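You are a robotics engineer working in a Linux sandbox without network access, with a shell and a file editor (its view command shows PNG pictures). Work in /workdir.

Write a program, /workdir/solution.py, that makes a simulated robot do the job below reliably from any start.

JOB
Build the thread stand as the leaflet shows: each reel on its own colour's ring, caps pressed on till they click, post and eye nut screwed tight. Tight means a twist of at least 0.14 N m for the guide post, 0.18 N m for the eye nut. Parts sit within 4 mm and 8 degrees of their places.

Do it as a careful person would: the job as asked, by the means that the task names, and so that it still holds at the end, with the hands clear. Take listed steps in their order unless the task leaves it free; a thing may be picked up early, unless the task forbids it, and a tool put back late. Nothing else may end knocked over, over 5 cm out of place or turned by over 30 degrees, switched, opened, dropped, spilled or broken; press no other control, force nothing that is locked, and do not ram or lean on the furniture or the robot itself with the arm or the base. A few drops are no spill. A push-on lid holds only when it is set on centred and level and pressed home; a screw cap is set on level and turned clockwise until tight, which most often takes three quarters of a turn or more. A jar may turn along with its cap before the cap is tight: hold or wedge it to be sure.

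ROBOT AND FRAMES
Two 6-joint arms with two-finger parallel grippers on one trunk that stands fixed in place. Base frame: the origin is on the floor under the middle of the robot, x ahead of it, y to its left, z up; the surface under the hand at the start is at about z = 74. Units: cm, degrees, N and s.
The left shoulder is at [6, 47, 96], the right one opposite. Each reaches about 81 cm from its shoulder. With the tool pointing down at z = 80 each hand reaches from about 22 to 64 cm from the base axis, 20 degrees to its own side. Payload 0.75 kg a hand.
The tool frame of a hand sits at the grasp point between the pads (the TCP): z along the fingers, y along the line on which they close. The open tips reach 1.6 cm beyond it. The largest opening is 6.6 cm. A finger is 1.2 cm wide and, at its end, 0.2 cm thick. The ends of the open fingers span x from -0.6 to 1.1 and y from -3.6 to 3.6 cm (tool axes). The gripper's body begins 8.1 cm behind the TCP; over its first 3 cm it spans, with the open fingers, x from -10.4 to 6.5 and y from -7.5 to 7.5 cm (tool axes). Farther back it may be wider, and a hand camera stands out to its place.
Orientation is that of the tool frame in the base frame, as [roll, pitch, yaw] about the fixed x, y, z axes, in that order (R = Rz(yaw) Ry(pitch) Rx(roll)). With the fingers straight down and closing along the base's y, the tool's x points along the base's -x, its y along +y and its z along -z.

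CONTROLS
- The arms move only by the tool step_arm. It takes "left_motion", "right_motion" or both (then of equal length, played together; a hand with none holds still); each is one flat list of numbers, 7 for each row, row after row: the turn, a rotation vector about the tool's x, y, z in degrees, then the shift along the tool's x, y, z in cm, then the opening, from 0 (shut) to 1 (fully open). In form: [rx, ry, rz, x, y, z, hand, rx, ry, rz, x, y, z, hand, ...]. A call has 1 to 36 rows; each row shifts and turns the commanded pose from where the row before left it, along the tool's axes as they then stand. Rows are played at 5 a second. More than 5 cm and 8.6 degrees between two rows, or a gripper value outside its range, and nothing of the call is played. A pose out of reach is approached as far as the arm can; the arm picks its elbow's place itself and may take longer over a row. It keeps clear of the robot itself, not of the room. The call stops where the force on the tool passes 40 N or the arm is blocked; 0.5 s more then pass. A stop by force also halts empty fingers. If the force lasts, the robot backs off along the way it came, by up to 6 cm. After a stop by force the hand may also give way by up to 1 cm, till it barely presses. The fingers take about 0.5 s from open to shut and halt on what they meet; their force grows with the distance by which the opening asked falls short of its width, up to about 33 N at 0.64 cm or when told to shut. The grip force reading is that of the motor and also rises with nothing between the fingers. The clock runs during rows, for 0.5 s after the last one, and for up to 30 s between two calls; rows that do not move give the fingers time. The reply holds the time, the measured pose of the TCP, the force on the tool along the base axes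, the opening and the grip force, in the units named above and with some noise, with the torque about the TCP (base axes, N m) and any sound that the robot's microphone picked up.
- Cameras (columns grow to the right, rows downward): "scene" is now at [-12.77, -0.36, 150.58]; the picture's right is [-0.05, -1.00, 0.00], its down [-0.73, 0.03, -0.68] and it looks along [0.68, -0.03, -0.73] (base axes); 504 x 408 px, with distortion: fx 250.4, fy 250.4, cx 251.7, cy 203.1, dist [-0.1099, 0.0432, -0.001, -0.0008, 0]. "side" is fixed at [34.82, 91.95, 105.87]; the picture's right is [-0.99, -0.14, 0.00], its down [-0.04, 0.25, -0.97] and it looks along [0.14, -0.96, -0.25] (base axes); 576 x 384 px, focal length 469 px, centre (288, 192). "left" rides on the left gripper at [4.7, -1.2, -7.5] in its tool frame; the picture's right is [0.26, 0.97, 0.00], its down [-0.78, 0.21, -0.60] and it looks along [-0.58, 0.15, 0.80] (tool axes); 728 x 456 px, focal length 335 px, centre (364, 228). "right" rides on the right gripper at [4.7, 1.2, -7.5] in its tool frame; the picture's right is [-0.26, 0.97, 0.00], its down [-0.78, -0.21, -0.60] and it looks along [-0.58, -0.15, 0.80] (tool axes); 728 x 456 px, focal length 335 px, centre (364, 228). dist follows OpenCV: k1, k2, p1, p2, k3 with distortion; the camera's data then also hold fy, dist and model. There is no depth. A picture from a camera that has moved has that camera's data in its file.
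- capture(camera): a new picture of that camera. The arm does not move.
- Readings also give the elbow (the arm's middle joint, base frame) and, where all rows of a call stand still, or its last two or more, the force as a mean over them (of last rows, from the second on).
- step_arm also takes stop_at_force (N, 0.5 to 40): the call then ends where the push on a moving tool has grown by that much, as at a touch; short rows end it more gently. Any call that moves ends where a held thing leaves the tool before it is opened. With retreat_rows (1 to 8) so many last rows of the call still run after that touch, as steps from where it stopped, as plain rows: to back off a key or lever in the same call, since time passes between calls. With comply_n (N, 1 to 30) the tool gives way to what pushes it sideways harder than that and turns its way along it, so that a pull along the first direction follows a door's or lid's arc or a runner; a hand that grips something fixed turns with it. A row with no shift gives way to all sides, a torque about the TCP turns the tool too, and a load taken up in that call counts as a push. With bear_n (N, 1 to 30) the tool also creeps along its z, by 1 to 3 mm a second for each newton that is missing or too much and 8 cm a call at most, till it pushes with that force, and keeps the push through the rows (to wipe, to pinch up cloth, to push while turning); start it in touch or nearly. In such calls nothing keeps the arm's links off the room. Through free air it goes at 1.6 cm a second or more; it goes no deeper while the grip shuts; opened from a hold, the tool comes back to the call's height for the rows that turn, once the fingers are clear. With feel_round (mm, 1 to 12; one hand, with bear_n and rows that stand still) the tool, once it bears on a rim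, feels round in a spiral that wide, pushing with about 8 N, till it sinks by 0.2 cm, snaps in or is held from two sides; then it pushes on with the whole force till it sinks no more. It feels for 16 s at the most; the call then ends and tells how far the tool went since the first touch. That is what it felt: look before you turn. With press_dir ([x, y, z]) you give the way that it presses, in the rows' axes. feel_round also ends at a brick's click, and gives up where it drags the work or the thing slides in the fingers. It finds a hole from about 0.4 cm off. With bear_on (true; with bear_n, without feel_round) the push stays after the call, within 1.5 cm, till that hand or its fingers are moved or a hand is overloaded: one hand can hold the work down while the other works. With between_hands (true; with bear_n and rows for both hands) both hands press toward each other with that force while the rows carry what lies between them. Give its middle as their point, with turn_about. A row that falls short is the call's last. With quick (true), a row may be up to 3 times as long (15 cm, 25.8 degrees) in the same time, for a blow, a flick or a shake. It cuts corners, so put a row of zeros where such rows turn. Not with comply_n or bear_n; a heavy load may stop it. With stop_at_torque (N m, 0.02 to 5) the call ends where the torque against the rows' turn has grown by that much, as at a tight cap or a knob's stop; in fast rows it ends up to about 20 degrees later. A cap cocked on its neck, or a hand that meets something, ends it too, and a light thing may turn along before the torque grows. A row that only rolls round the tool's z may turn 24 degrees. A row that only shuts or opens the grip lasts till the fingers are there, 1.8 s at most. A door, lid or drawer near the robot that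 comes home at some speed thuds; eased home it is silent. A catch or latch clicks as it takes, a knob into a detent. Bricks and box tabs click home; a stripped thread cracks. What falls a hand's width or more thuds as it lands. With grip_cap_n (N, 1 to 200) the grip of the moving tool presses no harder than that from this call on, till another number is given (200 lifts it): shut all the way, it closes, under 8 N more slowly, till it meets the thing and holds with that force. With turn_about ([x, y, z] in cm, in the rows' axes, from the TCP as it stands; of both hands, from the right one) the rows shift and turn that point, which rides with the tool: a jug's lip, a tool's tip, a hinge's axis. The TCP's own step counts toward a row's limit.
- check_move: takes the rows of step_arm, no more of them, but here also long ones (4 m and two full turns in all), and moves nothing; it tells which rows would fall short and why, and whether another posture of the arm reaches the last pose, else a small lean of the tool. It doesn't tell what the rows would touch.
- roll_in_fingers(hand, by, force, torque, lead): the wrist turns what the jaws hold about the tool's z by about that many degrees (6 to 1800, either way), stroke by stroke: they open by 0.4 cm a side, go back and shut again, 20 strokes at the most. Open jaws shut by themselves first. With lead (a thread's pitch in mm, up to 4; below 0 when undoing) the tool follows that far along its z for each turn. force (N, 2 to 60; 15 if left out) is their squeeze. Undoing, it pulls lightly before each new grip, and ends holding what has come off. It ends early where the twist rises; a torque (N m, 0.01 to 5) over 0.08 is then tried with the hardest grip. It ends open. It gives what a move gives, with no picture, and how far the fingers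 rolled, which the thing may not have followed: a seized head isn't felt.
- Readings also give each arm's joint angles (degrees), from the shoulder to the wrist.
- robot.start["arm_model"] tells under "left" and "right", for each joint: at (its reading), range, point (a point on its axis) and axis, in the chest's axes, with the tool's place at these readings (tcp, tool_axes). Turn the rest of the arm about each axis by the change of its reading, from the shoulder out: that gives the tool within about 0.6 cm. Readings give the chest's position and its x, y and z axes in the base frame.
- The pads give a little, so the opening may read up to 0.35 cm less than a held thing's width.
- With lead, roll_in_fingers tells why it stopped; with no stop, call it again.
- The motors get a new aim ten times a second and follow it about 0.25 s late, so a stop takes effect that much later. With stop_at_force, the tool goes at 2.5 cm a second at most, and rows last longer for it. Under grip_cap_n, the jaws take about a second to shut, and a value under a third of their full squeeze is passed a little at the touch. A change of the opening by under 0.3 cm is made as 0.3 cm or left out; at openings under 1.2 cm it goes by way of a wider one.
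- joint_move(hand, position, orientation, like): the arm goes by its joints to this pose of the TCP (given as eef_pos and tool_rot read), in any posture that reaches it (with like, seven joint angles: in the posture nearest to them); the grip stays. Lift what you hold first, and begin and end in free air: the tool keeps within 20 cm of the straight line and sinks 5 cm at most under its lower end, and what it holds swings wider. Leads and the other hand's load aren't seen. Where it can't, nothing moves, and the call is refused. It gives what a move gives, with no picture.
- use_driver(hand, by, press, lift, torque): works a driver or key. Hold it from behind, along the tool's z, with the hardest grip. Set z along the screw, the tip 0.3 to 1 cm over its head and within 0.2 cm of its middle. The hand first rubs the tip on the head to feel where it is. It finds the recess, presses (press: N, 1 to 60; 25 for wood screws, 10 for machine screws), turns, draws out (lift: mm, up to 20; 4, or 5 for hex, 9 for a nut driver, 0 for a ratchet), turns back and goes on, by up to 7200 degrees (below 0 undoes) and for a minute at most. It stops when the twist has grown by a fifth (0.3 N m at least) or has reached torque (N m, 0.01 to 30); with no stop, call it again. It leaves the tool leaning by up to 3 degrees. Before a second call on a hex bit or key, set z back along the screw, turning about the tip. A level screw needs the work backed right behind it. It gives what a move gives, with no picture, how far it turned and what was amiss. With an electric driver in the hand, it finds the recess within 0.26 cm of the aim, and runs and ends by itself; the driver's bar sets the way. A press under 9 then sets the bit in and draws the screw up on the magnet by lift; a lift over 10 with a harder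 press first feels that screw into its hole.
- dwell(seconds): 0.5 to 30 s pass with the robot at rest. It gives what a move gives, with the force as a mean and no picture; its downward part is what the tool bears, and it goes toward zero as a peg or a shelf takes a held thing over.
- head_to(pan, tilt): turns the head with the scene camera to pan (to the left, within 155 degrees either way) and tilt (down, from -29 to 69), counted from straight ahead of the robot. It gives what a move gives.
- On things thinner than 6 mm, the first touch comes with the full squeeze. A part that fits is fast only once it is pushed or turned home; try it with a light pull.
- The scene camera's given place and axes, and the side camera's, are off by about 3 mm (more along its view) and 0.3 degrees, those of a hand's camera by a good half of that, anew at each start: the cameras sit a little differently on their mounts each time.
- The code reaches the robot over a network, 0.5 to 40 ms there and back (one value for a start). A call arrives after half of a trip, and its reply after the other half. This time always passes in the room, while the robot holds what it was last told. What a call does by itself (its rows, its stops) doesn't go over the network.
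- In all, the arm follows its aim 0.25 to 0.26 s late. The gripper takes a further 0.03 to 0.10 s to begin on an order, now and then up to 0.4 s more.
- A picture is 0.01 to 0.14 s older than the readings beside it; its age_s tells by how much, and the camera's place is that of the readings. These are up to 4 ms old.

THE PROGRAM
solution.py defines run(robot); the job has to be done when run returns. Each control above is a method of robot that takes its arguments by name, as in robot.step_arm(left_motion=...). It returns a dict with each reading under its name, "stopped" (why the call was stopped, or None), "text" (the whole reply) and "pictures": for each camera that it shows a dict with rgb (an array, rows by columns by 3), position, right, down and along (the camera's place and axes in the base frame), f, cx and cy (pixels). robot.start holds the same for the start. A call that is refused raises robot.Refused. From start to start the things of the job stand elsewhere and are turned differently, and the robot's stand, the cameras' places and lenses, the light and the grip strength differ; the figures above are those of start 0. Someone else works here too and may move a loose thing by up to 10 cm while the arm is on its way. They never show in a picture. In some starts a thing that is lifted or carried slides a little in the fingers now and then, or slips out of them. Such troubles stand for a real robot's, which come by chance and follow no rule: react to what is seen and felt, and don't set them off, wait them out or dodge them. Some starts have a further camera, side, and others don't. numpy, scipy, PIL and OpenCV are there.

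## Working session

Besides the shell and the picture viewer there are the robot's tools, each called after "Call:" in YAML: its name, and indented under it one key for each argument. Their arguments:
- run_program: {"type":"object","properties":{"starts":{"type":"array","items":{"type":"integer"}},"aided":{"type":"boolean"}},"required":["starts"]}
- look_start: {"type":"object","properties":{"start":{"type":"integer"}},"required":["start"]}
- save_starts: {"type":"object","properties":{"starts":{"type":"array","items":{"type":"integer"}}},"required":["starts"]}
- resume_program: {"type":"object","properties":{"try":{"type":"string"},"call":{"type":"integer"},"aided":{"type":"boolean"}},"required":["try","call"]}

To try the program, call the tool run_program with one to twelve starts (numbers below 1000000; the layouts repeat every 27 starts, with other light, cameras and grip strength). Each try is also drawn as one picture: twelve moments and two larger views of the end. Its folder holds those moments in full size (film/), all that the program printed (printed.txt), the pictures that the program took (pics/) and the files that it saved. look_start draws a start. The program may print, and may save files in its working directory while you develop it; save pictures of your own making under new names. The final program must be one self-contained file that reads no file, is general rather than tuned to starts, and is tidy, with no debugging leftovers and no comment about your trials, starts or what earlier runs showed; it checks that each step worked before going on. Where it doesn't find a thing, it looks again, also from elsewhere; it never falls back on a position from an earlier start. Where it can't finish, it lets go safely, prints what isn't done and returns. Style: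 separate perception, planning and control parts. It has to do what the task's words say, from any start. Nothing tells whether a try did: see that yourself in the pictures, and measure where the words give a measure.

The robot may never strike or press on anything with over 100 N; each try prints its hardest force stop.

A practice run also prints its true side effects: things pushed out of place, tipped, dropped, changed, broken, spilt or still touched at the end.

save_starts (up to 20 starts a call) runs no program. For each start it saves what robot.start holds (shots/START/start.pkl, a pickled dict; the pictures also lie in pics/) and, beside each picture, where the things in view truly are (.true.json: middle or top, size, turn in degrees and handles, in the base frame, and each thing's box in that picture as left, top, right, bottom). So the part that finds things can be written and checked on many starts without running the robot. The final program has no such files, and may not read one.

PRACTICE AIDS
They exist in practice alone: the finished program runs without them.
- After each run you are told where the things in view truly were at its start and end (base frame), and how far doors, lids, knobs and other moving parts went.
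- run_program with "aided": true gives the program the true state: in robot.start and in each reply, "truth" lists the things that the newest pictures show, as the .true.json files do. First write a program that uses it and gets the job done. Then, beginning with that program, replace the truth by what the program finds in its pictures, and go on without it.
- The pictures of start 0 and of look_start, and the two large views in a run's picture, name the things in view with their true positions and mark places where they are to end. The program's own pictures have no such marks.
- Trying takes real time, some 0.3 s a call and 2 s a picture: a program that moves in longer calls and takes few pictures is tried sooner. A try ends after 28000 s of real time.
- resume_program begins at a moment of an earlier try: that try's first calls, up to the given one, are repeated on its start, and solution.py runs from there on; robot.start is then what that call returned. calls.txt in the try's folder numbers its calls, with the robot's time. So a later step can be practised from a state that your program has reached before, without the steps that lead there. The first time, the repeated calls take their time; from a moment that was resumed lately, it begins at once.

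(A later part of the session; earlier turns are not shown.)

```bash
cd /workdir && cat src/g_loose.py
```

```text
# Each kind of part: its shape, its tone against the felt (brightness, red over green and
# blue over green, all as logarithms), and how much that varies.
KINDS = {
    "spindle": (SPINDLE, (-0.1, 0.17, -0.3), (0.45, 0.08, 0.14)),
    "green": (REEL, (-1.6, -0.9, -1.1), (0.7, 0.4, 0.45)),
    "blue": (REEL, (-1.6, -0.55, 1.0), (0.7, 0.35, 0.4)),
    "silver": (REEL, (-0.95, -0.1, 0.12), (0.36, 0.1, 0.1)),
    "teal": (REEL, (-1.6, -1.6, 0.18), (0.7, 0.7, 0.25)),
    "cap": (CAP, (0.45, -0.03, 0.07), (0.2, 0.07, 0.09)),
    "post": (POST, (-0.6, -0.15, 0.25), (0.7, 0.12, 0.14)),
    "disc": (DISC, (-0.55, 0.9, 0.0), (0.5, 0.35, 0.25)),
    "nut": (NUT, (-0.8, 0.27, -0.75), (0.6, 0.14, 0.27)),
}
WOOD_TONE = np.array([-0.22, 0.18, -0.22])
TONE_AXES = np.array([[1 / 3, 1, 0], [1 / 3, -1, -1], [1 / 3, 0, 1]])

# The tilts of its axis, in degrees, at which a shape rests on a flat floor and against an edge.
TILTS = {SPINDLE: ((0, 90), (80, 100)), REEL: ((0, 90), (70,)), CAP: ((0, 90), (20, 38)),
         POST: ((0, 88), (80, 96)), DISC: ((0,), (15, 30)), NUT: ((0, 90, 115), (25, 70))}
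STEADY = {SPINDLE: (0, 90), REEL: (0, 90, 180), CAP: (0, 90, 180), POST: (0, 88), DISC: (0, 90, 180), NUT: (0,)}


def likely_axes(shape, on_edge):
    """The ways in which a loose part may lie."""
    flat, leaning = TILTS[shape]
    step = min(20, 60 / shape.length)
    axes = [UP]
    for tilt in flat[1:] + leaning * on_edge:
        turn = 180 if tilt == 90 and shape in (REEL, CAP) else 360
        axes += list((rot_z(np.radians(np.arange(0, turn, step))) @ rot_y(np.radians(tilt)))[..., 2])
    return axes


class Search(Plan):
    """Looks for loose parts in a region of a picture."""

    def __init__(self, view, bench, centre, half, cell, on_base=False):
        super().__init__(view, centre, half, (Bench.BASE_TOP if on_base else Bench.FELT) + 1, cell)
        self.bench, self.on_base = bench, on_base
        self.colours = np.exp(self.tone)
        pixels = view.project(self.points)
        self.seen = np.all((pixels > 2) & (pixels < np.array(view.rgb.shape[1::-1]) - 3), -1)
        self.clear = self.seen.copy()
        for solid in view.own + bench.screens():
            covered = self.seen & self.cover(solid.dots(1.0) if isinstance(solid, Part) or solid in view.own else solid.corners)
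            self.clear &= ~covered
            self.seen[covered] = ~solid.hides(self.points[covered], view.at)
        tone = self.tone @ TONE_AXES
        ground = tone - WOOD_TONE * (bench.mat.inside(view.on_level(pixels, Bench.FELT)) < 0)[..., None]
        felt = np.median(ground[self.clear], 0) if self.clear.any() else np.zeros(3)
        light = np.clip(128 + 100 * (ground[..., 0] - felt[0]) * self.clear, 0, 255).astype(np.uint8)
        light = (cv2.medianBlur(light, 2 * int(4 / cell) + 1) - 128.0) / 100
        felt = felt + light[..., None] * [1, 0, 0]
        self.tone = tone - felt
        self.headroom = np.log(263) - felt[..., 0]
        self.ground = np.abs((ground - felt) / [0.3, 0.1, 0.12]).max(-1) < 1

    @functools.lru_cache(16)
    def paint(self, kind):
        """How well each cell has the kind's colour, from 0 to 1."""
        _, tone, spread = KINDS[kind]
        off = (self.tone - tone) / spread
        if kind == "cap":
            off[..., 0] = np.minimum(self.tone[..., 0] / np.clip(self.headroom / 0.8, 0.3, 1) - tone[0], 0) / spread[0]
        return (np.exp(-0.5 * np.square(np.square(off).sum(-1) / 2.2)) * self.seen).astype(np.float32)

    def edges(self):
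        """For each of eight directions, where an edge runs that way."""
        colours = cv2.GaussianBlur(self.colours, (0, 0), 0.7)
        down, right = np.gradient(colours, axis=(0, 1))
        maps = []
        for c, s, _ in level(np.arange(8) * np.pi / 8):
            sharp = np.linalg.norm(c * right - s * down, axis=2) - 1.5 * np.linalg.norm(c * down + s * right, axis=2)
            sharp = np.maximum(sharp, 0) / (4 + 0.02 * colours.mean(2))
            maps.append(np.where(self.seen, cv2.dilate(sharp / (sharp + 1), np.ones((3, 3))), 0.3))
        return np.array(maps, np.float32)

    def spots(self, kind, most=6):
        """Places with the kind's colour and bare ground round them, the likeliest first."""
        shape = KINDS[kind][0]
        r = np.linalg.norm(self.kernel(4.5), axis=-1)
        paint = self.paint(kind) * self.clear
        score = self.contrast(paint, r < 0.85 * shape.radius, (r > 3.3) & (r < 4.5))
        bare = cv2.blur((self.ground | ~self.clear).astype(np.float32), r.shape)
        score *= np.clip(bare / 0.6, 0, 1) ** 2
        spots = []
        while len(spots) < most and score.max() > 0.12:
            value, at = self.peak(score)
            apart = np.linalg.norm(self.points - at, axis=-1)
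            blob = paint * (apart < max(shape.radius, shape.length / 2) + 0.6)
            spots.append((value, np.tensordot(blob, self.points, 2) / blob.sum()))
            score[apart < max(2.2 * shape.radius, shape.length / 2)] = 0
        return spots

    def guesses(self, kind, near, reach):
        """Slide the part, lying in each likely way, to where its lines and its colour
        agree best with the picture, at most `reach` from a place.  The best come first."""
        shape, n = KINDS[kind][0], int(reach / self.cell)
        layers = np.pad(np.vstack([self.edges, [self.paint(kind)]]), ((0, 0), (n, n), (n, n)))
        windows = sliding_window_view(layers, (2 * n + 1,) * 2, (1, 2))
        on_edge = not self.on_base and abs(self.bench.mat.inside(near)) < reach + max(shape.radius, shape.length / 2)
        flat = Bench.BASE_TOP if self.on_base else Bench.FELT if self.bench.mat.inside(near) > 0 else Bench.TABLE
        found = []
        for axis, spin in itertools.product(likely_axes(shape, int(on_edge)), (0, np.pi / 2) if shape.ring else (0,)):
            part = Part(shape, near, axis, kind)
            part.rot = part.rot @ rot_z(spin)
            part.at[2] = part.resting(Bench.FELT - 0.4 if on_edge else flat)
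            points, tangents = part.lines(self.view.at, 0.3)
            ahead = self.cells(points + 0.01 * tangents) - self.cells(points)
            ways = np.round(np.arctan2(ahead[:, 1], ahead[:, 0]) * 8 / np.pi).astype(int) % 8
            lines, skin = (np.clip(np.round(self.cells(p)).astype(int), 0, np.array(self.seen.shape) - 1).T
                           for p in (points, part.dots(0.8)))
            score = windows[(ways, *lines)].mean(0) * (0.3 + np.minimum(windows[(8, *skin)].mean(0), 0.6))
            shift = np.subtract(np.unravel_index(score.argmax(), score.shape), n) * self.cell
            ray = part.at + np.r_[shift, 0] - self.view.at
            if on_edge:
                floor = Bench.TABLE if self.bench.mat.inside(self.view.at + ray) < -0.5 else Bench.FELT
                ray *= (part.resting(floor) - self.view.at[2]) / ray[2]
            part.at = self.view.at + ray
            found.append((score.max(), part))
        return [part for _, part in sorted(found, key=lambda entry: -entry[0])]

    def match(self, part):
        """How well a part's outline agrees with the patch of its colour, from 0 to 1."""
        paint = self.paint(part.kind)
        inside = self.cover(part.dots(0.4)) & self.seen
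        near = cv2.dilate(inside.astype(np.uint8), np.ones((int(2.0 / self.cell),) * 2)) > 0
        total, stray = paint[inside].sum(), paint[near & ~inside & self.clear].sum()
        return min(1, total / (0.3 * inside.sum() + 1)) * (0.4 + 0.6 * total / (total + stray + 1))


def hollow(cap, views):
    """How much darker the middle of a cap's face is than the rest of it, for the face
    that the views show best, and whether that is the cap's top."""
    view = max(views, key=lambda v: abs(unit(v.at - cap.at) @ cap.axis))
    top = (view.at - cap.at) @ cap.axis > 0
    height = CAP.length / 2 * (1 if top else -1)
    middle, rim = (view.sample(view.project(cap.at + circle(r, height, 16)[0] @ cap.rot.T)).mean(1) for r in (0.17, 0.75))
    return 1 - np.percentile(middle, 30) / np.median(rim), top


def colour_of(reel, views):
    """Which of the four colours a reel's thread has."""
    tones = []
    for view in views:
        facing = unit(np.cross(reel.axis, np.cross(view.at - reel.at, reel.axis)))
        points = reel.at + np.linspace(-1.9, 1.9, 9)[:, None] * reel.axis + REEL.radius * facing
        tones += list(np.log(view.sample(view.project(points[:, None]))[view.shows(points), 0] + 8) @ TONE_AXES)
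    hue = np.median(tones, 0)[1:] if tones else np.zeros(2)
    return min(Base.COLOURS, key=lambda kind: np.linalg.norm((hue - KINDS[kind][1][1:]) / np.sqrt(KINDS[kind][2][1:])))


def rested(part, bench, eye):
    """The part at rest on a flat floor, moved there along the line of sight; None if it
    seems to be propped on something."""
    tilt = angle_between(part.axis, UP)
    steady = min(np.radians(STEADY[part.shape]), key=lambda other: abs(other - tilt))
    floors = np.unique(bench.floor(part.dots(1.0)))
    if part.shape is NUT and tilt > 0.8:
        steady = tilt
    flat = Part(part.shape, part.at, (rot_z(math.atan2(*part.axis[1::-1])) @ rot_y(steady))[:, 2], part.kind)
    sink = min(part.at[2] - flat.resting(floors), key=abs)
    if abs(sink) > 1.2 or len(floors) > 1 and (abs(steady - tilt) > 0.12 or abs(sink) > 0.3):
        return None
    flat.at -= sink * (eye - part.at) / (eye - part.at)[2]
    return flat


def follow_up(part, views, bench, spread=0.4):
    """The fit of a part that should be about where it was.  It is taken to rest on a flat
    floor unless the pictures clearly show otherwise."""
    screens = bench.screens(part)
    best = Fit(copy.copy(part), views, screens, [spread, spread, 0.25, 0.08, 0.08, 0.08], (12, 8, 5, 3, 2))
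    least = best.support - 0.12
    for start in (part, best.thing):
        flat = rested(start, bench, views[-1].at)
        if flat:
            tilt = 0.08 if flat.shape is NUT and flat.axis[2] < 0.9 else 0.002
            Fit(flat, views, screens, [spread, spread, 0.02, tilt, tilt, 0.1], (12, 8, 5))
            fit = Fit(flat, views, screens, [0.1, 0.1, 0.1, tilt, tilt, 0.05], (3, 2))
            if fit.support > least:
                best, least = fit, fit.support + 0.02
    return best


def identify(kind, views, bench, near, reach, on_base=False):
    """How well, from 0 to 1, a part of this kind explains what the pictures show near a place, and that part."""
    half = reach + 3.2 + KINDS[kind][0].length / 2
    searches = [Search(view, bench, near[:2], (half, half), 0.1, on_base) for view in views]

    def scored(fit):
        return fit.support * np.mean([s.match(fit.thing) for s in searches]) * min(1, fit.count / 40), fit.thing

    options = []
    for search in searches:
        for part in search.guesses(kind, near, reach)[:4]:
            Fit(part, [search.view], bench.screens(), [0.3, 0.3, 0.2, 0.15, 0.15, 0.15], (5, 3))
            options.append(scored(Fit(part, views, bench.screens(), [0.5, 0.5, 0.5, 0.2, 0.2, 0.2], (10, 6, 4, 3, 2))))
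    score, part = scored(follow_up(max(options, key=lambda option: option[0])[1], views, bench, 0.2))
    if part.shape is CAP:
        darker, top = hollow(part, views)
        if top == (darker > 0.1):
            part = Part(CAP, part.at, -part.axis, kind)
    sunk = part.resting(bench.floor(part.dots(1.0)).min()) - part.at[2] > 0.5
    return 0 if sunk or part.shape is REEL and colour_of(part, views) != kind else score, part


def strips(shape, feet, axes, views, screens):
    """For each way that a slender part might stand, how clearly a strip of its width
    stands out there in the pictures, from 0 to 1."""
    heights = np.linspace(0.22, 0.78, 9) * shape.length
    radii = np.interp(heights - shape.length / 2, *shape.outline[1:-1].T[::-1])
    middles = feet[:, None] + heights[:, None] * axes[:, None]
    total, count = 0, 3
    for view in views:
        across = unit(np.cross(axes[:, None], middles - view.at))
        blur = 1.5 * np.linalg.norm(middles - view.at, axis=-1) / view.focal + 0.12
        tones = [np.log(view.sample(view.project(middles + sign * (radii + out * blur)[..., None] * across)) + 8)
                 for sign in (1, -1) for out in (1, -1)]
        steps = np.minimum(*(np.linalg.norm(tones[k] - tones[k + 1], axis=-1) for k in (0, 2)))
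        alike = np.linalg.norm(tones[0] - tones[2], axis=-1)
        shown = view.shows(middles.reshape(-1, 3), screens).reshape(steps.shape)
        total += (shown * np.tanh(steps / (0.15 + 0.3 * alike))).sum(1)
        count += shown.sum(1)
    return total / count


def find_standing(shape, views, bench, foot, reach):
    """The best fit of a slender part that stands upright near a place or leans on its foot there."""
    x, y = grid(*[np.arange(-reach, reach, 0.25)] * 2)
    upright = np.c_[foot[0] + x, foot[1] + y, 0 * x]
    upright[:, 2] = bench.floor(upright)
    x, y = grid(*[np.arange(-0.4, 0.41, 0.02)] * 2)
    feet = np.vstack([upright, np.tile(foot, (len(x), 1))])
    axes = np.vstack([np.tile(UP, (len(upright), 1)), unit(np.c_[x, y, 1 + 0 * x])])
    scores, fits = strips(shape, feet, axes, views, bench.screens()), []
    middles = feet + shape.length / 2 * axes
    for _ in range(4):
        best = scores.argmax()
        fits.append(follow_up(Part(shape, middles[best], axes[best], shape.name), views, bench))
        scores[np.linalg.norm(middles - middles[best], axis=1) < 1] = 0
    return max(fits, key=lambda fit: fit.support * fit.clear)


def seen_in(seat, views):
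    """The best fit of a part in a seat, be it home or not."""
    fits = [Fit(seat.filled(lift), views, seat.bench.screens(seat.part), [0.15, 0.15, 0.25, 0.03, 0.03, 0.001], (8, 5, 3, 2))
            for lift in np.arange(0, min(seat.depth, 1.5), 0.4)]
    return max(fits, key=lambda fit: fit.support - 0.1 * abs(fit.thing.at[2] - seat.filled().at[2]))


def held_in(view, held, doubt):
    """Where a part is between the fingers, in the tool frame.  It is taken to be within
    `doubt` of where it was, unless the picture clearly shows that it has slid."""
    p, R = view.chain.pose(view.q)

    def fit(x, z, pitch, spread, reaches):
        part = Part(held.shape, Gripper.PAD + [x, 0, z] + rot_y(pitch) @ (held.at - Gripper.PAD),
                    rot_y(pitch) @ held.axis, held.kind).placed(p, R)
        return Fit(part, [view], [], spread * np.array([1, 0.5, 1, 0.2, 0.25, 0.2]), reaches, R)

    best = fit(0, 0, 0, doubt, (8, 5, 3, 2) if doubt > 0.1 else (3, 2))
    least = best.support + 0.08
    for start in itertools.product((0, -0.4, 0.4), (0, -0.4, 0.4), (0, -0.2, 0.2)):
        other = fit(*start, 0.25, (12, 8, 5, 3, 2))
        if other.support > least:
            best, least = other, other.support + 0.03
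        if best.support > 0.55:
            break
    return best.thing.placed(-R.T @ p, R.T) if best.support > 0.3 else held
```

```bash
cd /workdir && cat src/q_work.py src/s_main.py
```

```text
class Mover(Scout):
    """Takes things and sets them down."""

    def laden(self):
        """The hand that holds a part, if any."""
        return next((hand for hand in self.hands if hand.held), None)

    def reach_for(self, hand, part, hold, q, room):
        """Bring the open fingers round a part, following it by sight."""
        hand.opening = opening_for(part.shape)
        p, R = hand.chain.pose(q)
        back = standoff(hand.chain, room, self.room(), q, hand.opening, 4.5)
        self.move(hand, hand.chain.solve(p + back, R))
        planned, views = copy.copy(part), []
        for away in (1.8, 0):
            views.append(hand.look())
            fit = follow_up(part, views, self.bench)
            if not fit.clear:
                self.bench.loose.remove(part)
                self.bench.lost.append(part)
                raise Trouble(f"the {part.shape.name} wasn't where it had been")
            part.at, part.rot = fit.thing.at, fit.thing.rot
            if np.linalg.norm(part.at - planned.at) > 1.2 or angle_between(part.axis, planned.axis) > 0.25:
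                raise Trouble(f"the {part.shape.name} lies otherwise than planned for")
            p, R = tool_for(hold, part, R)
            hand.line(p + away * unit(back), R, 1.2)
        hand.trim(p, R, Gripper.PAD, 0.1, 0.12, tries=5)

    def take(self, hand, part, hold, q, room):
        self.reach_for(hand, part, hold, q, room)
        p, R = hand.pose()
        held = part.placed(-R.T @ p, R.T)
        hand.held = Part(part.shape, held.at * [1, 0, 1], held.axis * [1, 0, 1], part.kind)
        self.bench.loose.remove(part)
        hand.clicked = False
        hand.grip(0)
        self.check_grip(hand)
        hand.line(p + 3.5 * UP, R, 1.0)
        self.check_held(hand, hand.look(), 0.15)

    def check_grip(self, hand):
        if not hand.has_part():
            raise Trouble(f"the {hand.held.shape.name} isn't between the fingers as it should be")

    def check_held(self, hand, view, doubt=0.05):
        self.check_grip(hand)
        hand.held = held_in(view, hand.held, doubt)

    def let_go(self, hand):
        """Open the fingers and draw them back.  Gives the part, which counts as lost till it is seen."""
        hand.relax()
        part = hand.held.placed(*hand.pose())
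        self.bench.lost.append(part)
        hand.held = None
        hand.grip(opening_for(part.shape))
        self.draw_back(hand, part)
        return part

    def draw_back(self, hand, part):
        p, R = hand.pose()
        back = standoff(hand.chain, self.room(part), Room(self.bench.solids() + [part]), hand.q, hand.opening, 4.5)
        if hand.chain.slack(hand.chain.solve(p + back, R)) > -0.05:
            hand.line(p + back, R, 1.2)
        else:
            hand.follow(rising(hand.chain, hand.q, 4.5, 1.2))

    def set_down(self, hand, rest, q):
        p, R = hand.chain.pose(q)
        self.move(hand, hand.chain.solve(p + 2.5 * UP, R))
        self.check_held(hand, hand.look())
        p, R = tool_for(hand.held, rest, R)
        hand.line(p + 0.4 * UP, R, 1.0)
        hand.trim(p + 0.4 * UP, R, hand.held.at, 0.3, 0.2, tries=5)
        hand.peck(hand.held.at, rest.at[2] - 0.45)
        part = self.let_go(hand)
        fit = follow_up(part, [hand.look()], self.bench)
        if fit.clear:
            self.bench.lost.remove(part)
            self.bench.add(fit.thing)
        else:
            self.trace()

    def fetch(self, parts, seat, avoid):
        """Take the handiest of the parts.  Gives the hand and the plan for the part."""
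        plans = []
        for part in parts:
            relay = Relay(self.chains, self.bench, part, seat, avoid)
            plans.append((*relay.first(part, direct=len(parts) > 1), part, relay))
        cost, arm, hold, q, part, relay = min(plans, key=lambda plan: plan[0])
        if cost > 2.5 and len(parts) > 1:
            cost, arm, hold, q, part, relay = min(((*r.first(p), p, r) for *_, p, r in plans), key=lambda plan: plan[0])
        if not np.isfinite(cost):
            self.study(part.at)
            raise Trouble(f"no hand can get at the {part.shape.name}")
        self.take(self.hands[arm], part, hold, q, relay.room)
        if seat:
            seat.holds.append((arm, hold.axis))
        return self.hands[arm], relay

    def carry(self, parts, seat=None, avoid=None):
        """Bring the held part, or else one of these, a stage on.  Gives the hand and the
        joints for the seat once the part is held so that it can go there."""
        hand = self.laden()
        if hand:
            relay = Relay(self.chains, self.bench, hand.held, seat if seat and seat.kind == hand.held.kind else None, avoid)
        else:
            hand, relay = self.fetch(parts, seat, avoid)
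        q, rest = relay.then(hand.chain, hand.held)
        if rest is None:
            return hand, q
        self.set_down(hand, rest, q)
        return None

    def haul(self, stops):
        """Draw the base over the mat by its stud."""
        bench = self.bench
        rooms, plans = [self.room(bench.base, *bench.mounted())] * len(stops) + [self.room(bench.base)] * 2, []
        heading, lean = grid(np.radians(np.arange(0, 360, 15)), np.radians(np.arange(-36, 37, 6)))
        R = tool_rot(heading, lean)
        for hand in self.hands:
            cost = np.abs(lean) + 0.02 * np.linalg.norm(stops[-1] - hand.chain.shoulder)
            for room, at in zip(rooms, (*stops, bench.base.at + 6 * UP, bench.base.at)):
                q = hand.chain.solve(at + 0.45 * UP - R @ Gripper.PAD, R)
                cost = cost + np.where(hand.chain.slack(q) > 0.1, 0.05 * np.abs(q[:, 3]), np.inf)
                cost = cost + np.where(room.clearance(hand.chain, q, 2.4, 1.0) > 0.5, 0, np.inf)
            plans.append((cost.min(), hand, R[cost.argmin()]))
        cost, hand, R = min(plans, key=lambda plan: plan[0])
        if not np.isfinite(cost):
            raise Trouble("no hand can draw the base nearer")

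        def over_stud(height):
            return bench.base.at + height * UP - R @ Gripper.PAD

        hand.opening = 2.4
        self.move(hand, hand.chain.solve(over_stud(6), R))
        self.refit_base([hand.look()])
        hand.line(over_stud(0.45), R, 1.2)
        hand.trim(over_stud(0.45), R, Gripper.PAD, 0.1, 0.12, tries=5)
        try:
            if abs(hand.grip(0) - 2 * STUD.radius) > 0.3:
                raise Trouble("the fingers missed the base's stud")
            for stop in stops:
                hand.draw(Gripper.PAD, R, stop + 0.45 * UP, 0.6 if stop is stops[-1] else 1.5)
        finally:
            hand.relax()
            bench.move_base(Base([*hand.place(Gripper.PAD)[:2], Bench.BASE_TOP], bench.base.rot))
            hand.grip(2.4)
            hand.line(hand.pose()[0] + 5 * UP, step=1.5)
            self.relocate_base()

    def bring_base_near(self):
        """The hands can stand upright, as screwing needs, only over the near part of the mat."""
        bench = self.bench
        if is_handy(bench.base.at, self.chains, 2.0 if bench.mounted() else 1.2):
            return True
        stops = haul_plan(bench, self.chains)
        parts, avoid = in_the_way(bench, self.chains, stops)
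        if parts or self.laden():
            self.carry(parts[:1], avoid=avoid)
        else:
            self.haul(stops)
        return False


class Job(Builder):
    """Goes through the leaflet's steps and deals with what goes wrong."""

    PATIENCE = 10   # setbacks that are borne at one seat
    SHIFT = 3600    # seconds after which no more work is begun

    def recover(self):
        """Get the hands clear, and find out how things stand after a setback."""
        unsure = [seat for seat in self.bench.seats if seat.unsure]
        for hand in self.hands:
            hand.relax()
            if hand.held and unsure and hand.clicked:
                unsure[0].pressed = True
                self.let_go(hand)
            elif hand.held and not hand.has_part():
                self.let_go(hand)
            elif not self.is_parked(hand):
                hand.follow(rising(hand.chain, hand.goal, 3))
        for seat in unsure:
            if self.laden():
                self.carry([])
            self.inspect(seat)
        if not self.laden():
            self.trace()

    def persist(self, stage, *arguments, until=SHIFT):
        """Repeat a stage of work till it says that it is done."""
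        setbacks, upset = 0, False
        while max(hand.reply["time"] for hand in self.hands) < until:
            try:
                if upset:
                    self.recover()
                upset = False
                if stage(*arguments):
                    return
            except Trouble as trouble:
                setbacks, upset = setbacks + 1, True
                if setbacks > self.PATIENCE:
                    raise
                print(f"Setback: {trouble}.")
        raise Trouble("the work takes too long")

    def build(self):
        self.find_bench()
        self.persist(self.survey)
        for seat in self.bench.seats:
            if seat.shape not in (DISC, NUT):
                self.persist(self.bring_base_near)
            self.persist(self.install, seat)

    def leave(self):
        """Set down what is still held, and take the hands away."""
        hand = self.laden()
        if hand:
            q, rest = Relay(self.chains, self.bench, hand.held).then(hand.chain, hand.held)
            self.set_down(hand, rest, q)
        self.park(*self.hands)
        return True


def run(robot):
    job = Job(robot)
    try:
        job.build()
    except Trouble as trouble:
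        print(f"Giving up: {trouble}.")
    if job.bench is None:
        print("Not done: the whole stand.")
        return
    try:
        job.persist(job.leave, until=np.inf)
    except Trouble as trouble:
        print(f"The hands aren't clear: {trouble}.")
    undone = [str(seat) for seat in job.bench.seats if not seat.done]
    print("Not done: " + ", ".join(undone) + "." if undone else "The thread stand is built.")
```

```bash
cd /workdir && cat src/r_build.py src/h_plan.py
```

```text
class Builder(Mover):
    """Puts the parts into their seats."""

    PLAY = {SPINDLE: 0.3, REEL: 0.5, CAP: 0.4, POST: 0.82, DISC: 0.35, NUT: 0.68}   # how high a part may stay when it is in
    SEARCH = 0.11 * np.array([(0, 0), (0, 0), (1, 0), (-1, 0), (0, 1), (0, -1), (1, 1), (-1, -1), (1, -1), (-1, 1),
                              (2, 0), (-2, 0), (0, 2), (0, -2)])
    SCREW_HOLD = {POST: 11.6, NUT: 0.45}    # the fingertips' height over the part's lower end
    SCREW_AXIS = np.array([0.45, 0, 1.5])   # the point of the tool that stays on the screw's axis
    STROKE = np.radians(150)                # how far the wrist turns to either side
    TIGHT = {POST: 0.14, NUT: 0.18}         # N m
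    FREE = 0.06                             # the most twist that a part needs while it runs freely

    def sight_seat(self, hand, seat, views):
        """Take a picture, and find in it the seat and the part that is to go there."""
        views.append(hand.look())
        self.check_held(hand, views[-1])
        self.refit_base(views[-2:])
        if seat.host:
            host = copy.copy(seat.host.part)
            screens = self.bench.screens(seat.host.part) + self.carried(views[-1])
            fit = Fit(host, views[-2:], screens, [0.1, 0.1, 0.03, 0.02, 0.02, 0.001], (6, 4, 3, 2))
            if fit.support > 0.4:
                seat.host.part = host

    def push_in(self, hand, seat, touches):
        """Lower the held part from just over the seat's mouth.  True if it went in.  A nut
        goes in only a little, so `touches` gathers the heights at which it has met the post."""
        tip, mouth = hand.held.along(0), seat.mouth()[2]
        hand.peck(tip, mouth - 0.6)
        if seat.shape is NUT:
            touches.append(hand.place(Gripper.PAD)[2])
            return touches[-1] < max(touches) - 0.12
        if hand.place(tip)[2] > mouth - 0.12:
            return False
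        for _ in range(1 + (seat.shape is CAP)):
            hand.bear(tip, mouth - seat.depth, seat.push, lambda: hand.clicked, 0.8 if seat.shape is REEL else 0.35)
            hand.relax()
            if hand.clicked:
                return True
        if seat.push > 10:
            self.check_held(hand, hand.look())
        return hand.place(hand.held.along(0))[2] < mouth - seat.depth + self.PLAY[seat.shape]

    def start_thread(self, hand):
        """Turn the part as it is held, as far as the hand can, and try it with a light
        pull.  False if that brings it off again."""
        tip = hand.held.along(0)
        room = self.room(*[part for part in self.bench.mounted() if part.shape in (POST, DISC)])
        path = hand.chain.solve(*turning(hand.pose()[1], tip, hand.place(tip), np.radians(200), 0.1))
        good = (hand.chain.slack(path) > 0.02) & (room.clearance(hand.chain, path, hand.width, 0.8) > 0.3)
        path = path[np.logical_and.accumulate(good)]
        if len(path) < 6:
            return True
        hand.follow(path, free=False, press=2)
        height = hand.place(tip)[2]
        hand.peck(tip, height + 0.8)
        return hand.place(tip)[2] < height + 0.4

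    def enter(self, hand, seat, q):
        """Get the held part into its seat, feeling round the place where that is seen."""
        R = hand.chain.pose(q)[1]
        hand.held = Part(seat.shape, hand.held.at, hand.held.axis * np.sign((R @ hand.held.axis)[2]), seat.kind)

        def over(shift):
            return tool_for(hand.held, seat.filled(seat.depth).placed(shift, np.eye(3)), R)

        p, R = over(0.4 * UP)
        room, views, touches = self.room(), [], []
        back = standoff(hand.chain, room, room, hand.chain.solve(p, R), hand.width, 2.2, hand.held)
        self.move(hand, hand.chain.solve(p + back, R))
        self.sight_seat(hand, seat, views)
        hand.clicked, seat.unsure, seat.pressed, seat.twists = False, True, False, []
        for ahead, aside in [(0, 0.55)] * (seat.shape is NUT) + list(self.SEARCH):
            dip = hand.dip(hand.held.along(0))
            hand.line(*over(-0.4 * dip), 1.0)
            self.sight_seat(hand, seat, views)
            toward = unit((seat.mouth() - views[-1].at) * [1, 1, 0])
            p, R = over(ahead * toward + aside * np.cross(UP, toward) - 0.4 * dip)
            if hand.trim(p, R, hand.held.along(0), 0.15 if seat.shape is REEL or aside > 0.5 else 0.05, 0.22, dip):
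                seat.pressed = self.push_in(hand, seat, touches) and (seat.shape not in self.TIGHT or self.start_thread(hand))
            if seat.pressed:
                return
            hand.relax()
            hand.line(hand.pose()[0] + (seat.mouth()[2] + 1.0 - hand.place(hand.held.along(0))[2]) * UP, step=0.6)
        raise Trouble(f"the {seat.shape.name} won't go in")

    def inspect(self, seat, views=()):
        """Note what the pictures show in a seat, taking more of them if need be.  A part
        that isn't in as it should be counts as loose.  True if it is in."""
        home = seat.filled()

        def is_there(fit):
            return fit.clear and (seat.pressed or fit.support > 0.55)

        def is_in(fit):
            threaded = seat.pressed and seat.shape in self.TIGHT
            return is_there(fit) and (threaded or fit.thing.at[2] < home.at[2] + self.PLAY[seat.shape])

        fit = seen_in(seat, views) if views else None
        if not (fit and is_in(fit)):
            fit = seen_in(seat, self.look_at(home.along(seat.shape.length), 2, (16, 20), 0.6))
        if seat.part:
            self.bench.lost.append(seat.part)
        seat.part, seat.unsure = None, False
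        if is_in(fit) and (seat.pressed or seat.shape is not CAP):
            seat.part = seat.filled(max(0.0, fit.thing.at[2] - home.at[2]) * (seat.shape in self.TIGHT))
            seat.done = seat.shape not in self.TIGHT
            self.bench.settle()
        elif is_there(fit):
            self.bench.add(fit.thing)
        return bool(seat.part)

    def insert(self, hand, seat, q):
        self.enter(hand, seat, q)
        self.let_go(hand)
        if not self.inspect(seat, [hand.look()]):
            raise Trouble(f"the {seat} isn't seen in its place")

    def tighten(self, hand, least, idle):
        """Turn on with the whole grip, a little at a time, till the twist is well over the
        least or the fingers have slid over one of the part's ridges.  Gives the highest twist."""
        hand.grip(0)
        peak = 0
        for count in range(12):
            if peak > least + 0.1 or hand.goal[5] > self.STROKE + 0.25 or count > 6 and peak < self.FREE:
                break
            hand.turn(self.SCREW_AXIS, np.radians(3))
            if hand.twist() - idle > peak:
                peak = max(peak, hand.twist(3) - idle)
        return peak

    def stroke(self, hand, shape, idle, press):
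        """One turn of the wrist with a grip that slips before it strains the thread.  `idle`
        gathers the twists read while the part runs freely.  True if it stops doing so."""
        if all(abs(hand.grip(0, 20) - 2 * shape.radius) > 0.35 for _ in range(2)):
            raise Trouble(f"the fingers missed the {shape.name}")
        while hand.goal[5] < self.STROKE - 0.1:
            hand.turn(self.SCREW_AXIS, min(np.radians(44), self.STROKE - hand.goal[5]), 0.015, press)
            if hand.twist() - np.median(idle) > self.FREE:
                return True
            idle.append(hand.twist())
        return False

    def screw_pose(self, hand, seat, roll, height=0.0):
        """The tool pose that has the fingers round the part in a seat, with the wrist at this roll."""
        R = tool_rot(math.atan2(*(seat.mouth() - hand.chain.shoulder)[1::-1]) - roll, 0.0)
        return seat.part.along(self.SCREW_HOLD[seat.shape]) + height * UP - R @ self.SCREW_AXIS, R

    def drive(self, hand, seat):
        """Run the part down its thread, stroke by stroke, and have a go at tightening it."""
        idle = []
        for count in range(14):
            roll = -0.3 if seat.twists else -self.STROKE - 0.1
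            hand.turn(self.SCREW_AXIS, roll - 0.05 - hand.goal[5])
            hand.trim(*self.screw_pose(hand, seat, roll), self.SCREW_AXIS, 0.08, 0.15)
            hand.turn(self.SCREW_AXIS, 0.1)
            if not idle:
                idle.append(max(0.08, hand.twist(3)))
            if seat.twists or self.stroke(hand, seat.shape, idle, 0 if count else 2):
                peak = self.tighten(hand, self.TIGHT[seat.shape], np.median(idle))
                seat.twists = seat.twists + [peak] if peak > self.FREE else []
            if seat.twists:
                return
            hand.grip(opening_for(seat.shape))
            seat.part.at[2] = max(seat.filled().at[2], seat.part.at[2] - 0.08)
        raise Trouble(f"the {seat} doesn't get tight")

    def screw(self, seat):
        """Turn a part that has been started on its thread.  It counts as tight once the twist is
        well over the least; the more goes it has taken, the smaller is the margin asked for."""
        if len(seat.twists) > 7:
            raise Trouble(f"the fingers slip on the {seat} before it is tight")
        hand = min(self.hands, key=lambda hand: np.linalg.norm(seat.mouth() - hand.chain.shoulder))
        hand.opening = opening_for(seat.shape)
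        self.move(hand, hand.joints_for(*self.screw_pose(hand, seat, 0, 4)))
        view = hand.look()
        self.refit_base([view])
        fit = seen_in(seat, [view])
        if fit.clear:
            seat.part = Part(seat.shape, [*fit.thing.at[:2], seat.part.at[2]], UP, seat.kind)
        elif self.inspect(seat):
            self.move(hand, hand.joints_for(*self.screw_pose(hand, seat, 0, 4)))
        else:
            raise Trouble(f"the {seat} has come off")
        hand.line(*self.screw_pose(hand, seat, 0), 1.2)
        try:
            self.drive(hand, seat)
        finally:
            hand.relax()
            hand.grip(opening_for(seat.shape))
            self.draw_back(hand, seat.part)
        if not self.inspect(seat, [hand.look()]) or seat.part.at[2] > seat.filled().at[2] + 0.35:
            seat.twists = []
            raise Trouble(f"the {seat} sticks before it is home")
        seat.part = seat.filled()
        seat.done = max(seat.twists) > self.TIGHT[seat.shape] + max(0.02, 0.11 - 0.03 * len(seat.twists))

    def install(self, seat):
        """One stage of the work on a seat.  True once that is done."""
        parts = [part for part in self.bench.loose if part.kind == seat.kind]
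        if seat.done:
            return True
        if seat.part:
            self.screw(seat)
        elif parts or self.laden():
            ready = self.carry(parts, seat)
            if ready:
                self.insert(ready[0], seat, ready[1])
        else:
            self.hunt()
            if all(part.kind != seat.kind for part in self.bench.loose) and not self.inspect(seat):
                raise Trouble(f"no {seat.shape.name} is to be found")
        return seat.done


# =============================================================================
# Planning
# =============================================================================

class Room:
    """The height of what stands on the table, for telling where a hand is free."""

    CELL = 0.2
    CORNER = np.array([0.0, -80.0])
    SIZE = (500, 800)

    def __init__(self, solids):
        self.height = np.full(self.SIZE, Bench.TABLE, np.float32)
        self.widened = {}
        for solid in solids:
            if isinstance(solid, Part):
                dots = solid.dots(0.12)
                np.maximum.at(self.height, self.cells(dots), dots[:, 2])
                continue
            rows, columns = self.cells(solid.corners)
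            span = np.s_[rows.min():rows.max() + 1, columns.min():columns.max() + 1]
            xy = self.CORNER + (np.moveaxis(np.mgrid[span], 0, -1) + 0.5) * self.CELL
            roofs = solid.planes[solid.planes[:, 2] > 0.01]
            top = (-(xy @ roofs[:, :2].T + roofs[:, 3]) / roofs[:, 2]).min(-1)
            under = solid.gap(np.dstack([xy, top])) < 0.01
            self.height[span] = np.maximum(self.height[span], top * under)

    def cells(self, points):
        cell = ((points[..., :2] - self.CORNER) / self.CELL).astype(np.int32)
        return np.clip(cell[..., 0], 0, self.SIZE[0] - 1), np.clip(cell[..., 1], 0, self.SIZE[1] - 1)

    def above(self, points, margin):
        """How high the points are above all that is within `margin` sideways."""
        size = 2 * round(margin / self.CELL) + 1
        if size not in self.widened:
            self.widened[size] = cv2.dilate(self.height, cv2.getStructuringElement(cv2.MORPH_ELLIPSE, (size, size)))
        return points[..., 2] - self.widened[size][self.cells(points)]

    def clearance(self, chain, q, opening, margin, held=None):
        """How far the hand could sink from each of these joint vectors."""
        p, R = chain.pose(q)
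        blades, rest = Gripper.dots(round(opening, 1))
        if held is not None:
            blades = np.vstack([blades, held.dots(0.6)])
        elbow, wrist, _, _ = chain.ideal_links(q + chain.error[:6])
        forearm = wrist[:, None] + np.linspace(0, 0.7, 8)[:, None] * (elbow - wrist)[:, None]
        return np.min([self.above(p[:, None] + blades @ inverse(R), margin).min(1),
                       self.above(p[:, None] + rest @ inverse(R), margin + 0.8).min(1) - 0.4,
                       self.above(forearm, 5).min(1) - 5], 0)


def rising(chain, q, height, step=2.0):
    """Joint vectors that take the tool straight up from q, as far as it gets; at the
    end of its reach it leans to get higher."""
    p, R = chain.pose(q)
    rises = np.linspace(0, height, int(height / step) + 2)
    leans = np.radians(sorted(np.arange(-30, 40, 1.5), key=abs))
    turns = exp_rot(leans[:, None] * unit(np.cross(p - chain.shoulder, UP))) @ R
    paths = chain.solve(p + rises[:, None, None] * UP, turns)
    good = chain.slack(paths) > min(0.02, chain.slack(q) - 0.001)
    return paths[np.arange(len(rises)), good.argmax(1)][np.logical_and.accumulate(good.any(1))]


def turning(R, point, at, angle, sink=0.0, step=7.6):
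    """Tool poses, `step` degrees apart, that turn from R clockwise about the upright through
    `at`, with a point of the tool staying on it and sinking by `sink`."""
    share = np.linspace(0, 1, int(abs(angle) / np.radians(step)) + 2)[1:]
    R = rot_z(-angle * share) @ R
    return at - sink * share[:, None] * UP - R @ point, R


def between(chain, q0, q1):
    """Joint vectors from q0 to q1, closer together at both ends."""
    p, R = chain.ideal_pose(np.linspace(q0, q1, 9))
    steps = np.maximum(np.linalg.norm(np.diff(p, axis=0), axis=1) / 3.6,
                       np.linalg.norm(log_rot(inverse(R[:-1]) @ R[1:]), axis=1) / np.radians(7))
    t = np.linspace(0, 1, int(max(8 * steps.max(), np.abs(q1 - q0).max() / np.radians(8))) + 4)
    return q0 + (t - 0.08 * np.sin(2 * np.pi * t))[:, None] * (q1 - q0)


def route(chain, room, q0, q1, opening, held, margin):
    """The lowest way up from q0, across, and down to q1, as three legs; None if there is none."""
    def free(path):
        fine = np.vstack([path, (path[1:] + path[:-1]) / 2])
        return room.clearance(chain, fine, opening, margin, held).min() > margin

    rises = (0, 1.5, 3, 5, 7, 10, 13, 17, 22)
    ups = [[leg for leg in (rising(chain, q, h) for h in rises) if free(leg[-1:])] for q in (q0, q1)]
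    for up, down in sorted(itertools.product(*ups), key=lambda legs: sum(chain.pose(leg[-1])[0][2] for leg in legs)):
        across = between(chain, up[-1], down[-1])
        if free(across):
            return up, across, down[::-1]
    return None


SIGHT = np.array([-0.34, 0.0, 0.94])    # the way from a hand's camera through the gap between its fingers


def viewpoints(chain, room, point, distances, margin, leans=(-30, -15, 0, 15, 30, 42)):
    """Joint vectors from which the hand's camera has the point in plain sight."""
    heading, lean, distance = grid(np.radians(np.arange(0, 360, 15)), np.radians(leans), distances)
    R = tool_rot(heading, lean)
    sight = unit(SIGHT - [0, chain.eye_at[1] / 9, 0])
    eye = point - distance[:, None] * (R @ sight)
    p = eye - R @ chain.eye_at
    q = chain.solve(p, R)
    good = chain.slack(q) > 0.05
    good[good] = room.clearance(chain, q[good], Gripper.WIDEST, margin) > margin
    return q[good]


def effort(q0, q1):
    return np.abs((q1 - q0) * [2.5, 2, 1.5, 1, 1, 0.8]).max(-1) + 0.2 * np.abs(q1 - q0).sum(-1)


def unlike(choices, first, count):
    """So many of the joint vectors as differ most, in an order that is quick to go through."""
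    chosen = [first]
    for _ in range(count):
        apart = np.linalg.norm((choices[:, None] - np.array(chosen)) * [2, 2, 2, 1, 1.5, 0.8], axis=-1).min(1)
        chosen.append(choices[apart.argmax()])
    tour = [chosen.pop(0)]
    while chosen:
        tour.append(chosen.pop(int(effort(tour[-1], np.array(chosen)).argmin())))
    return tour[1:]
```

```bash
cd /workdir && cat src/m_hand.py
```

```text
# =============================================================================
# Control
# =============================================================================

class Hand:
    """Moves one arm so that the real tool, not the read one, gets where it is sent."""

    FRICTION = np.radians([0.2, 0.6, 0.55, 0.3, 0.15, 0.4])   # how far a moving joint trails its aim
    RUN_UP = np.radians([0.2, 0.5, 0.5, 0.3, -0.5, 0.3])       # a move that is sure to free each joint
    STIFFNESS = np.array([43, 265, 227, 10.4, 37, 10.4])       # N m per radian

    def __init__(self, robot, side):
        self.robot, self.side = robot, side
        self.chain = Chain(robot.start, side)
        self.sag = np.zeros(6)          # aim minus reading, friction apart
        self.held = None                # the part between the fingers, in the tool frame
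        self.clicked = False            # whether a push fit has been heard to go home
        self.take(robot.start, rebase=True)
        self.opening = self.width

    @property
    def width(self):
        return self.reply[self.side + "_grip_width"]

    @property
    def force(self):
        return np.array(self.reply.get(self.side + "_mean force", self.reply[self.side + "_ft_force"]))

    @property
    def aim(self):
        """What the motors are told."""
        return self.chain.ideal_joints(*self.command)

    def pose(self):
        return self.chain.pose(self.q)

    def place(self, point):
        """Where a point of the tool is."""
        p, R = self.pose()
        return p + R @ point

    def has_part(self):
        """Are the fingers as far apart as the part that they should hold is wide?"""
        return self.held is not None and abs(self.width - 2 * self.held.shape.radius + 0.1) < 0.35

    def solids(self):
        """The whole arm, roughly."""
        elbow, wrist, _, _ = self.chain.ideal_links(self.q + self.chain.error[:6])
        hand = [block.placed(*self.pose()) for block in Gripper.fingers(self.width) + Gripper.BODY]
        return [link(self.chain.shoulder, elbow, 7), link(elbow, wrist, 5), *hand]

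    def take(self, reply, rebase=False):
        """Take in a reply's readings; after a stop the aim starts anew from them."""
        self.reply = reply
        self.clicked |= any(line.startswith("heard") and "snap" in line for line in reply["text"].splitlines())
        self.q = self.chain.ideal_joints(*tool_reading(reply, self.side))
        if rebase or reply["stopped"] or "out of reach" in reply["text"]:
            self.goal = self.q.copy()   # where the joints should be
            self.command = self.chain.ideal_pose(self.q)
            self.way = np.zeros(6)      # the way each joint moved last
            return False
        return True

    def look(self):
        picture = self.robot.capture(camera=self.side)["pictures"][self.side]
        R = picture_axes(picture) @ self.chain.eye_rot.T
        self.q = self.chain.ideal_joints(picture["position"] - R @ self.chain.eye_at, R)
        return HandView(picture, self.chain, self.q, self.width)

    def play(self, aims, rest=0, **options):
        """One row for each aim, more where a row would be too long.  Rows count in hundredths."""
        opening = min(1.0, max(0.0, self.opening / Gripper.WIDEST))
        rows, after, pace = [], [], 3 if options.get("quick") else 1
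        p, R = self.command
        for goal, axes in zip(*self.chain.ideal_pose(np.reshape(aims, (-1, 6)))):
            length = max(np.linalg.norm(goal - p) / 4.8, np.degrees(np.linalg.norm(log_rot(R.T @ axes))) / 8.4)
            for left in range(int(length / pace) + 1, 0, -1):
                turn, shift = np.round([np.degrees(log_rot(R.T @ axes)) / left, R.T @ (goal - p) / left], 2)
                p, R = p + R @ shift, R @ exp_rot(np.radians(turn))
                rows.append([*turn, *shift, opening])
                after.append((p, R))
        rows += [[0, 0, 0, 0, 0, 0, opening]] * rest
        after += [(p, R)] * rest
        for batch in np.array_split(np.arange(len(rows)), math.ceil(len(rows) / 36)):
            motion = [float(v) for k in batch for v in rows[k]]
            try:
                reply = self.robot.step_arm(**{self.side + "_motion": motion}, **options)
            except self.robot.Refused as refusal:
                raise Trouble(f"the {self.side} hand's move was refused: {refusal}") from refusal
            self.command = after[batch[-1]]
            if not self.take(reply):
                raise Trouble(f"the {self.side} hand stopped: {reply['stopped'] or 'out of reach'}")

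    def follow(self, path, rest=1, free=True, press=0.0, **options):
        """Go through these joint vectors, leading each joint by its friction.  With `press`,
        the shoulder bears down with at least so many newtons all the way."""
        aims, moved = [], np.zeros(6)
        for q in path:
            step = q - self.goal
            moved = np.where(step * moved >= 0, moved + step, step)
            self.way = np.clip(self.way + step / np.radians(0.05), -1, 1)
            self.goal = q.copy()
            aims.append(q + self.sag + self.FRICTION * self.way)
            if press:
                aims[-1][1] += self.FRICTION[1] * (1 - self.way[1]) + self.load(Gripper.PAD, -press * UP)[1]
        self.play(aims, rest, **options)
        if free:
            sure = np.abs(moved) > np.radians(1.0)
            self.sag = self.sag + np.clip(self.goal - self.q, -0.01, 0.01) * np.where(sure, 0.5, 0.0)

    def travel(self, room, q, margin):
        """Go to these joints over whatever is in the way.  False if no free way is found."""
        for gap in (margin, 0.7 * margin, 0.4 * margin):
            legs = route(self.chain, room, self.goal, q, max(self.opening, self.width), self.held, gap)
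            if legs:
                break
        else:
            return False
        legs = [leg for leg in legs if np.abs(leg[-1] - leg[0]).max() > 1e-3]
        if legs:
            self.follow(np.vstack(legs), free=False)
            for _ in range(2):
                miss = np.clip(self.goal - self.q, -0.04, 0.04)
                self.sag = self.sag + 0.8 * miss
                if np.linalg.norm(self.pose()[0] - self.chain.pose(self.goal)[0]) < 0.6:
                    break
                self.way = np.where(np.abs(miss) > 0.005, np.sign(miss), self.way)
                self.follow([self.goal], free=False)
        return True

    def line(self, p, R=None, step=2.5, **options):
        """Straight line of the TCP, `step` cm a row."""
        p0, R0 = self.chain.pose(self.goal)
        turn = log_rot(R0.T @ (R0 if R is None else R))
        n = int(max(np.linalg.norm(p - p0) / step, np.degrees(np.linalg.norm(turn)) / 7)) + 1
        t = np.arange(1, n + 1)[:, None] / n
        self.follow(self.joints_for(p0 + (p - p0) * t, R0 @ exp_rot(turn * t)), **options)

    def turn(self, point, angle, sink=0.0, press=0.0):
        """Turn clockwise about the upright through a point of the tool."""
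        p, R = self.chain.pose(self.goal)
        poses = turning(R, point, p + R @ point, angle, sink, 15)
        self.follow(self.joints_for(*poses), free=False, press=press, quick=bool(abs(angle) > 0.2))

    def joints_for(self, p, R):
        q = self.chain.solve(p, R)
        if np.min(self.chain.slack(q)) < min(0.0, self.chain.slack(self.goal)) - 0.12:
            raise Trouble(f"the {self.side} hand doesn't reach there")
        return q

    def trim(self, p, R, point, tolerance=0.05, height=0.2, slide=UP, tries=9):
        """Bring a point of the tool to where it is at the pose p, R, or up to `height` above
        or below that along `slide`.  Joints stick when they are sent only a little way, so
        each try backs off upward and comes anew.  True if it got there."""
        self.goal, sag = self.joints_for(p, R), self.sag
        for k in range(tries + 1):
            miss = p + R @ point - self.place(point)
            if np.linalg.norm(miss - slide * miss[2] / slide[2]) < tolerance * (1 + k / 6) and abs(miss[2]) < height:
                return True
            if k < tries:
                self.way = np.sign(self.RUN_UP)
                near, far = self.FRICTION * self.way, -self.FRICTION * self.way - self.RUN_UP
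                self.play(self.goal + self.sag + np.vstack([far, np.linspace(far, near, 3)]), 1)
                self.sag = np.clip(self.sag + 0.6 * (self.goal - self.q), sag - 0.015, sag + 0.015)
        self.sag = sag
        return False

    def dip(self, point):
        """How a point of the tool moves, per cm that it sinks, when the shoulder alone is lowered."""
        way = self.chain.jacobian(self.q, self.place(point))[:3, 1]
        return way / -way[2]

    def peck(self, point, z):
        """Take a point of the tool to that height, or against what is in the way, with a few
        newtons.  One joint alone does it, so that friction can't bend the way."""
        at = self.place(point)
        self.goal, self.way = self.q.copy(), np.sign(at[2] - z) * np.eye(6)[1]
        self.goal[1] += (z - at[2]) / self.chain.jacobian(self.q, at)[2, 1]
        aims = np.linspace(self.q, self.goal, 4)[1:] + self.sag + self.FRICTION * self.way
        self.play(aims, 1)

    def load(self, point, force):
        """The lead that the joints need to push with that force at a point of the tool."""
        return self.chain.jacobian(self.q, self.place(point))[:3].T @ force / 100 / self.STIFFNESS

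    def bear(self, point, z, force, done, step):
        """Take a point of the tool straight down toward that height, pushing harder
        where it sticks, until it stays with that force or `done` says so."""
        R = self.chain.pose(self.goal)[1]
        line, drift, push, stays = self.place(point)[:2], np.zeros(2), 0.0, 0
        for _ in range(int((self.place(point)[2] - z) / step) + 14):
            before = self.place(point)
            sink = np.clip(before[2] - z, 0.1, step)
            self.goal = self.joints_for(np.r_[line + drift, before[2] - sink] - R @ point, R)
            self.way = np.clip((self.goal - self.q) / np.radians(0.1), -1, 1)
            self.play([self.goal + self.sag + self.FRICTION * self.way + self.load(point, -push * UP)], 1)
            after = self.place(point)
            drift = np.clip(drift + 0.5 * (line - after[:2]), -0.3, 0.3)
            stuck = before[2] - after[2] < 0.4 * step
            stays = stays + 1 if stuck and push >= force else 0
            if done() or after[2] < z - 0.45 or stays > (after[2] > z + 0.2):
                break
            push = min(force, push + 4.0 * stuck)

    def draw(self, point, R, goal, tolerance):
        """Pull a gripped thing along until a point of the tool is at the goal."""
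        start = self.place(point)
        lead = np.zeros(3)
        for _ in range(int(np.linalg.norm(goal - start)) + 14):
            at = self.place(point)
            if np.linalg.norm((goal - at)[:2]) < tolerance:
                return
            along = unit(goal - start)
            ahead = start + along * min((at - start) @ along + 1.2, np.linalg.norm(goal - start))
            self.goal = self.chain.solve(ahead + lead - R @ point, R)
            self.play(np.linspace(self.aim, self.goal + self.sag, 3)[1:])
            lead = lead + 0.6 * (ahead - self.place(point)) * [1, 1, 0]
            if np.linalg.norm(lead) > 7:
                break
        raise Trouble("the thing that is being drawn is stuck")

    def relax(self):
        """Stop pushing, and stay."""
        self.goal, self.way = self.q.copy(), np.zeros(6)
        self.play([self.goal + self.sag], 1)

    def grip(self, opening, force=200):
        self.opening = opening
        self.play([], 4 if force > 30 else 7, grip_cap_n=force)
        return self.width

    def twist(self, count=1):
        """The torque with which the hand turns clockwise, the wrist's friction included, as
        the mean of so many readings."""
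        moments = [self.reply[self.side + "_moment"]]
        while len(moments) < count:
            self.play([], 1)
            moments.append(self.reply[self.side + "_moment"])
        return -np.mean(moments, 0) @ self.chain.ideal_pose(self.q)[1][:, 2]
```

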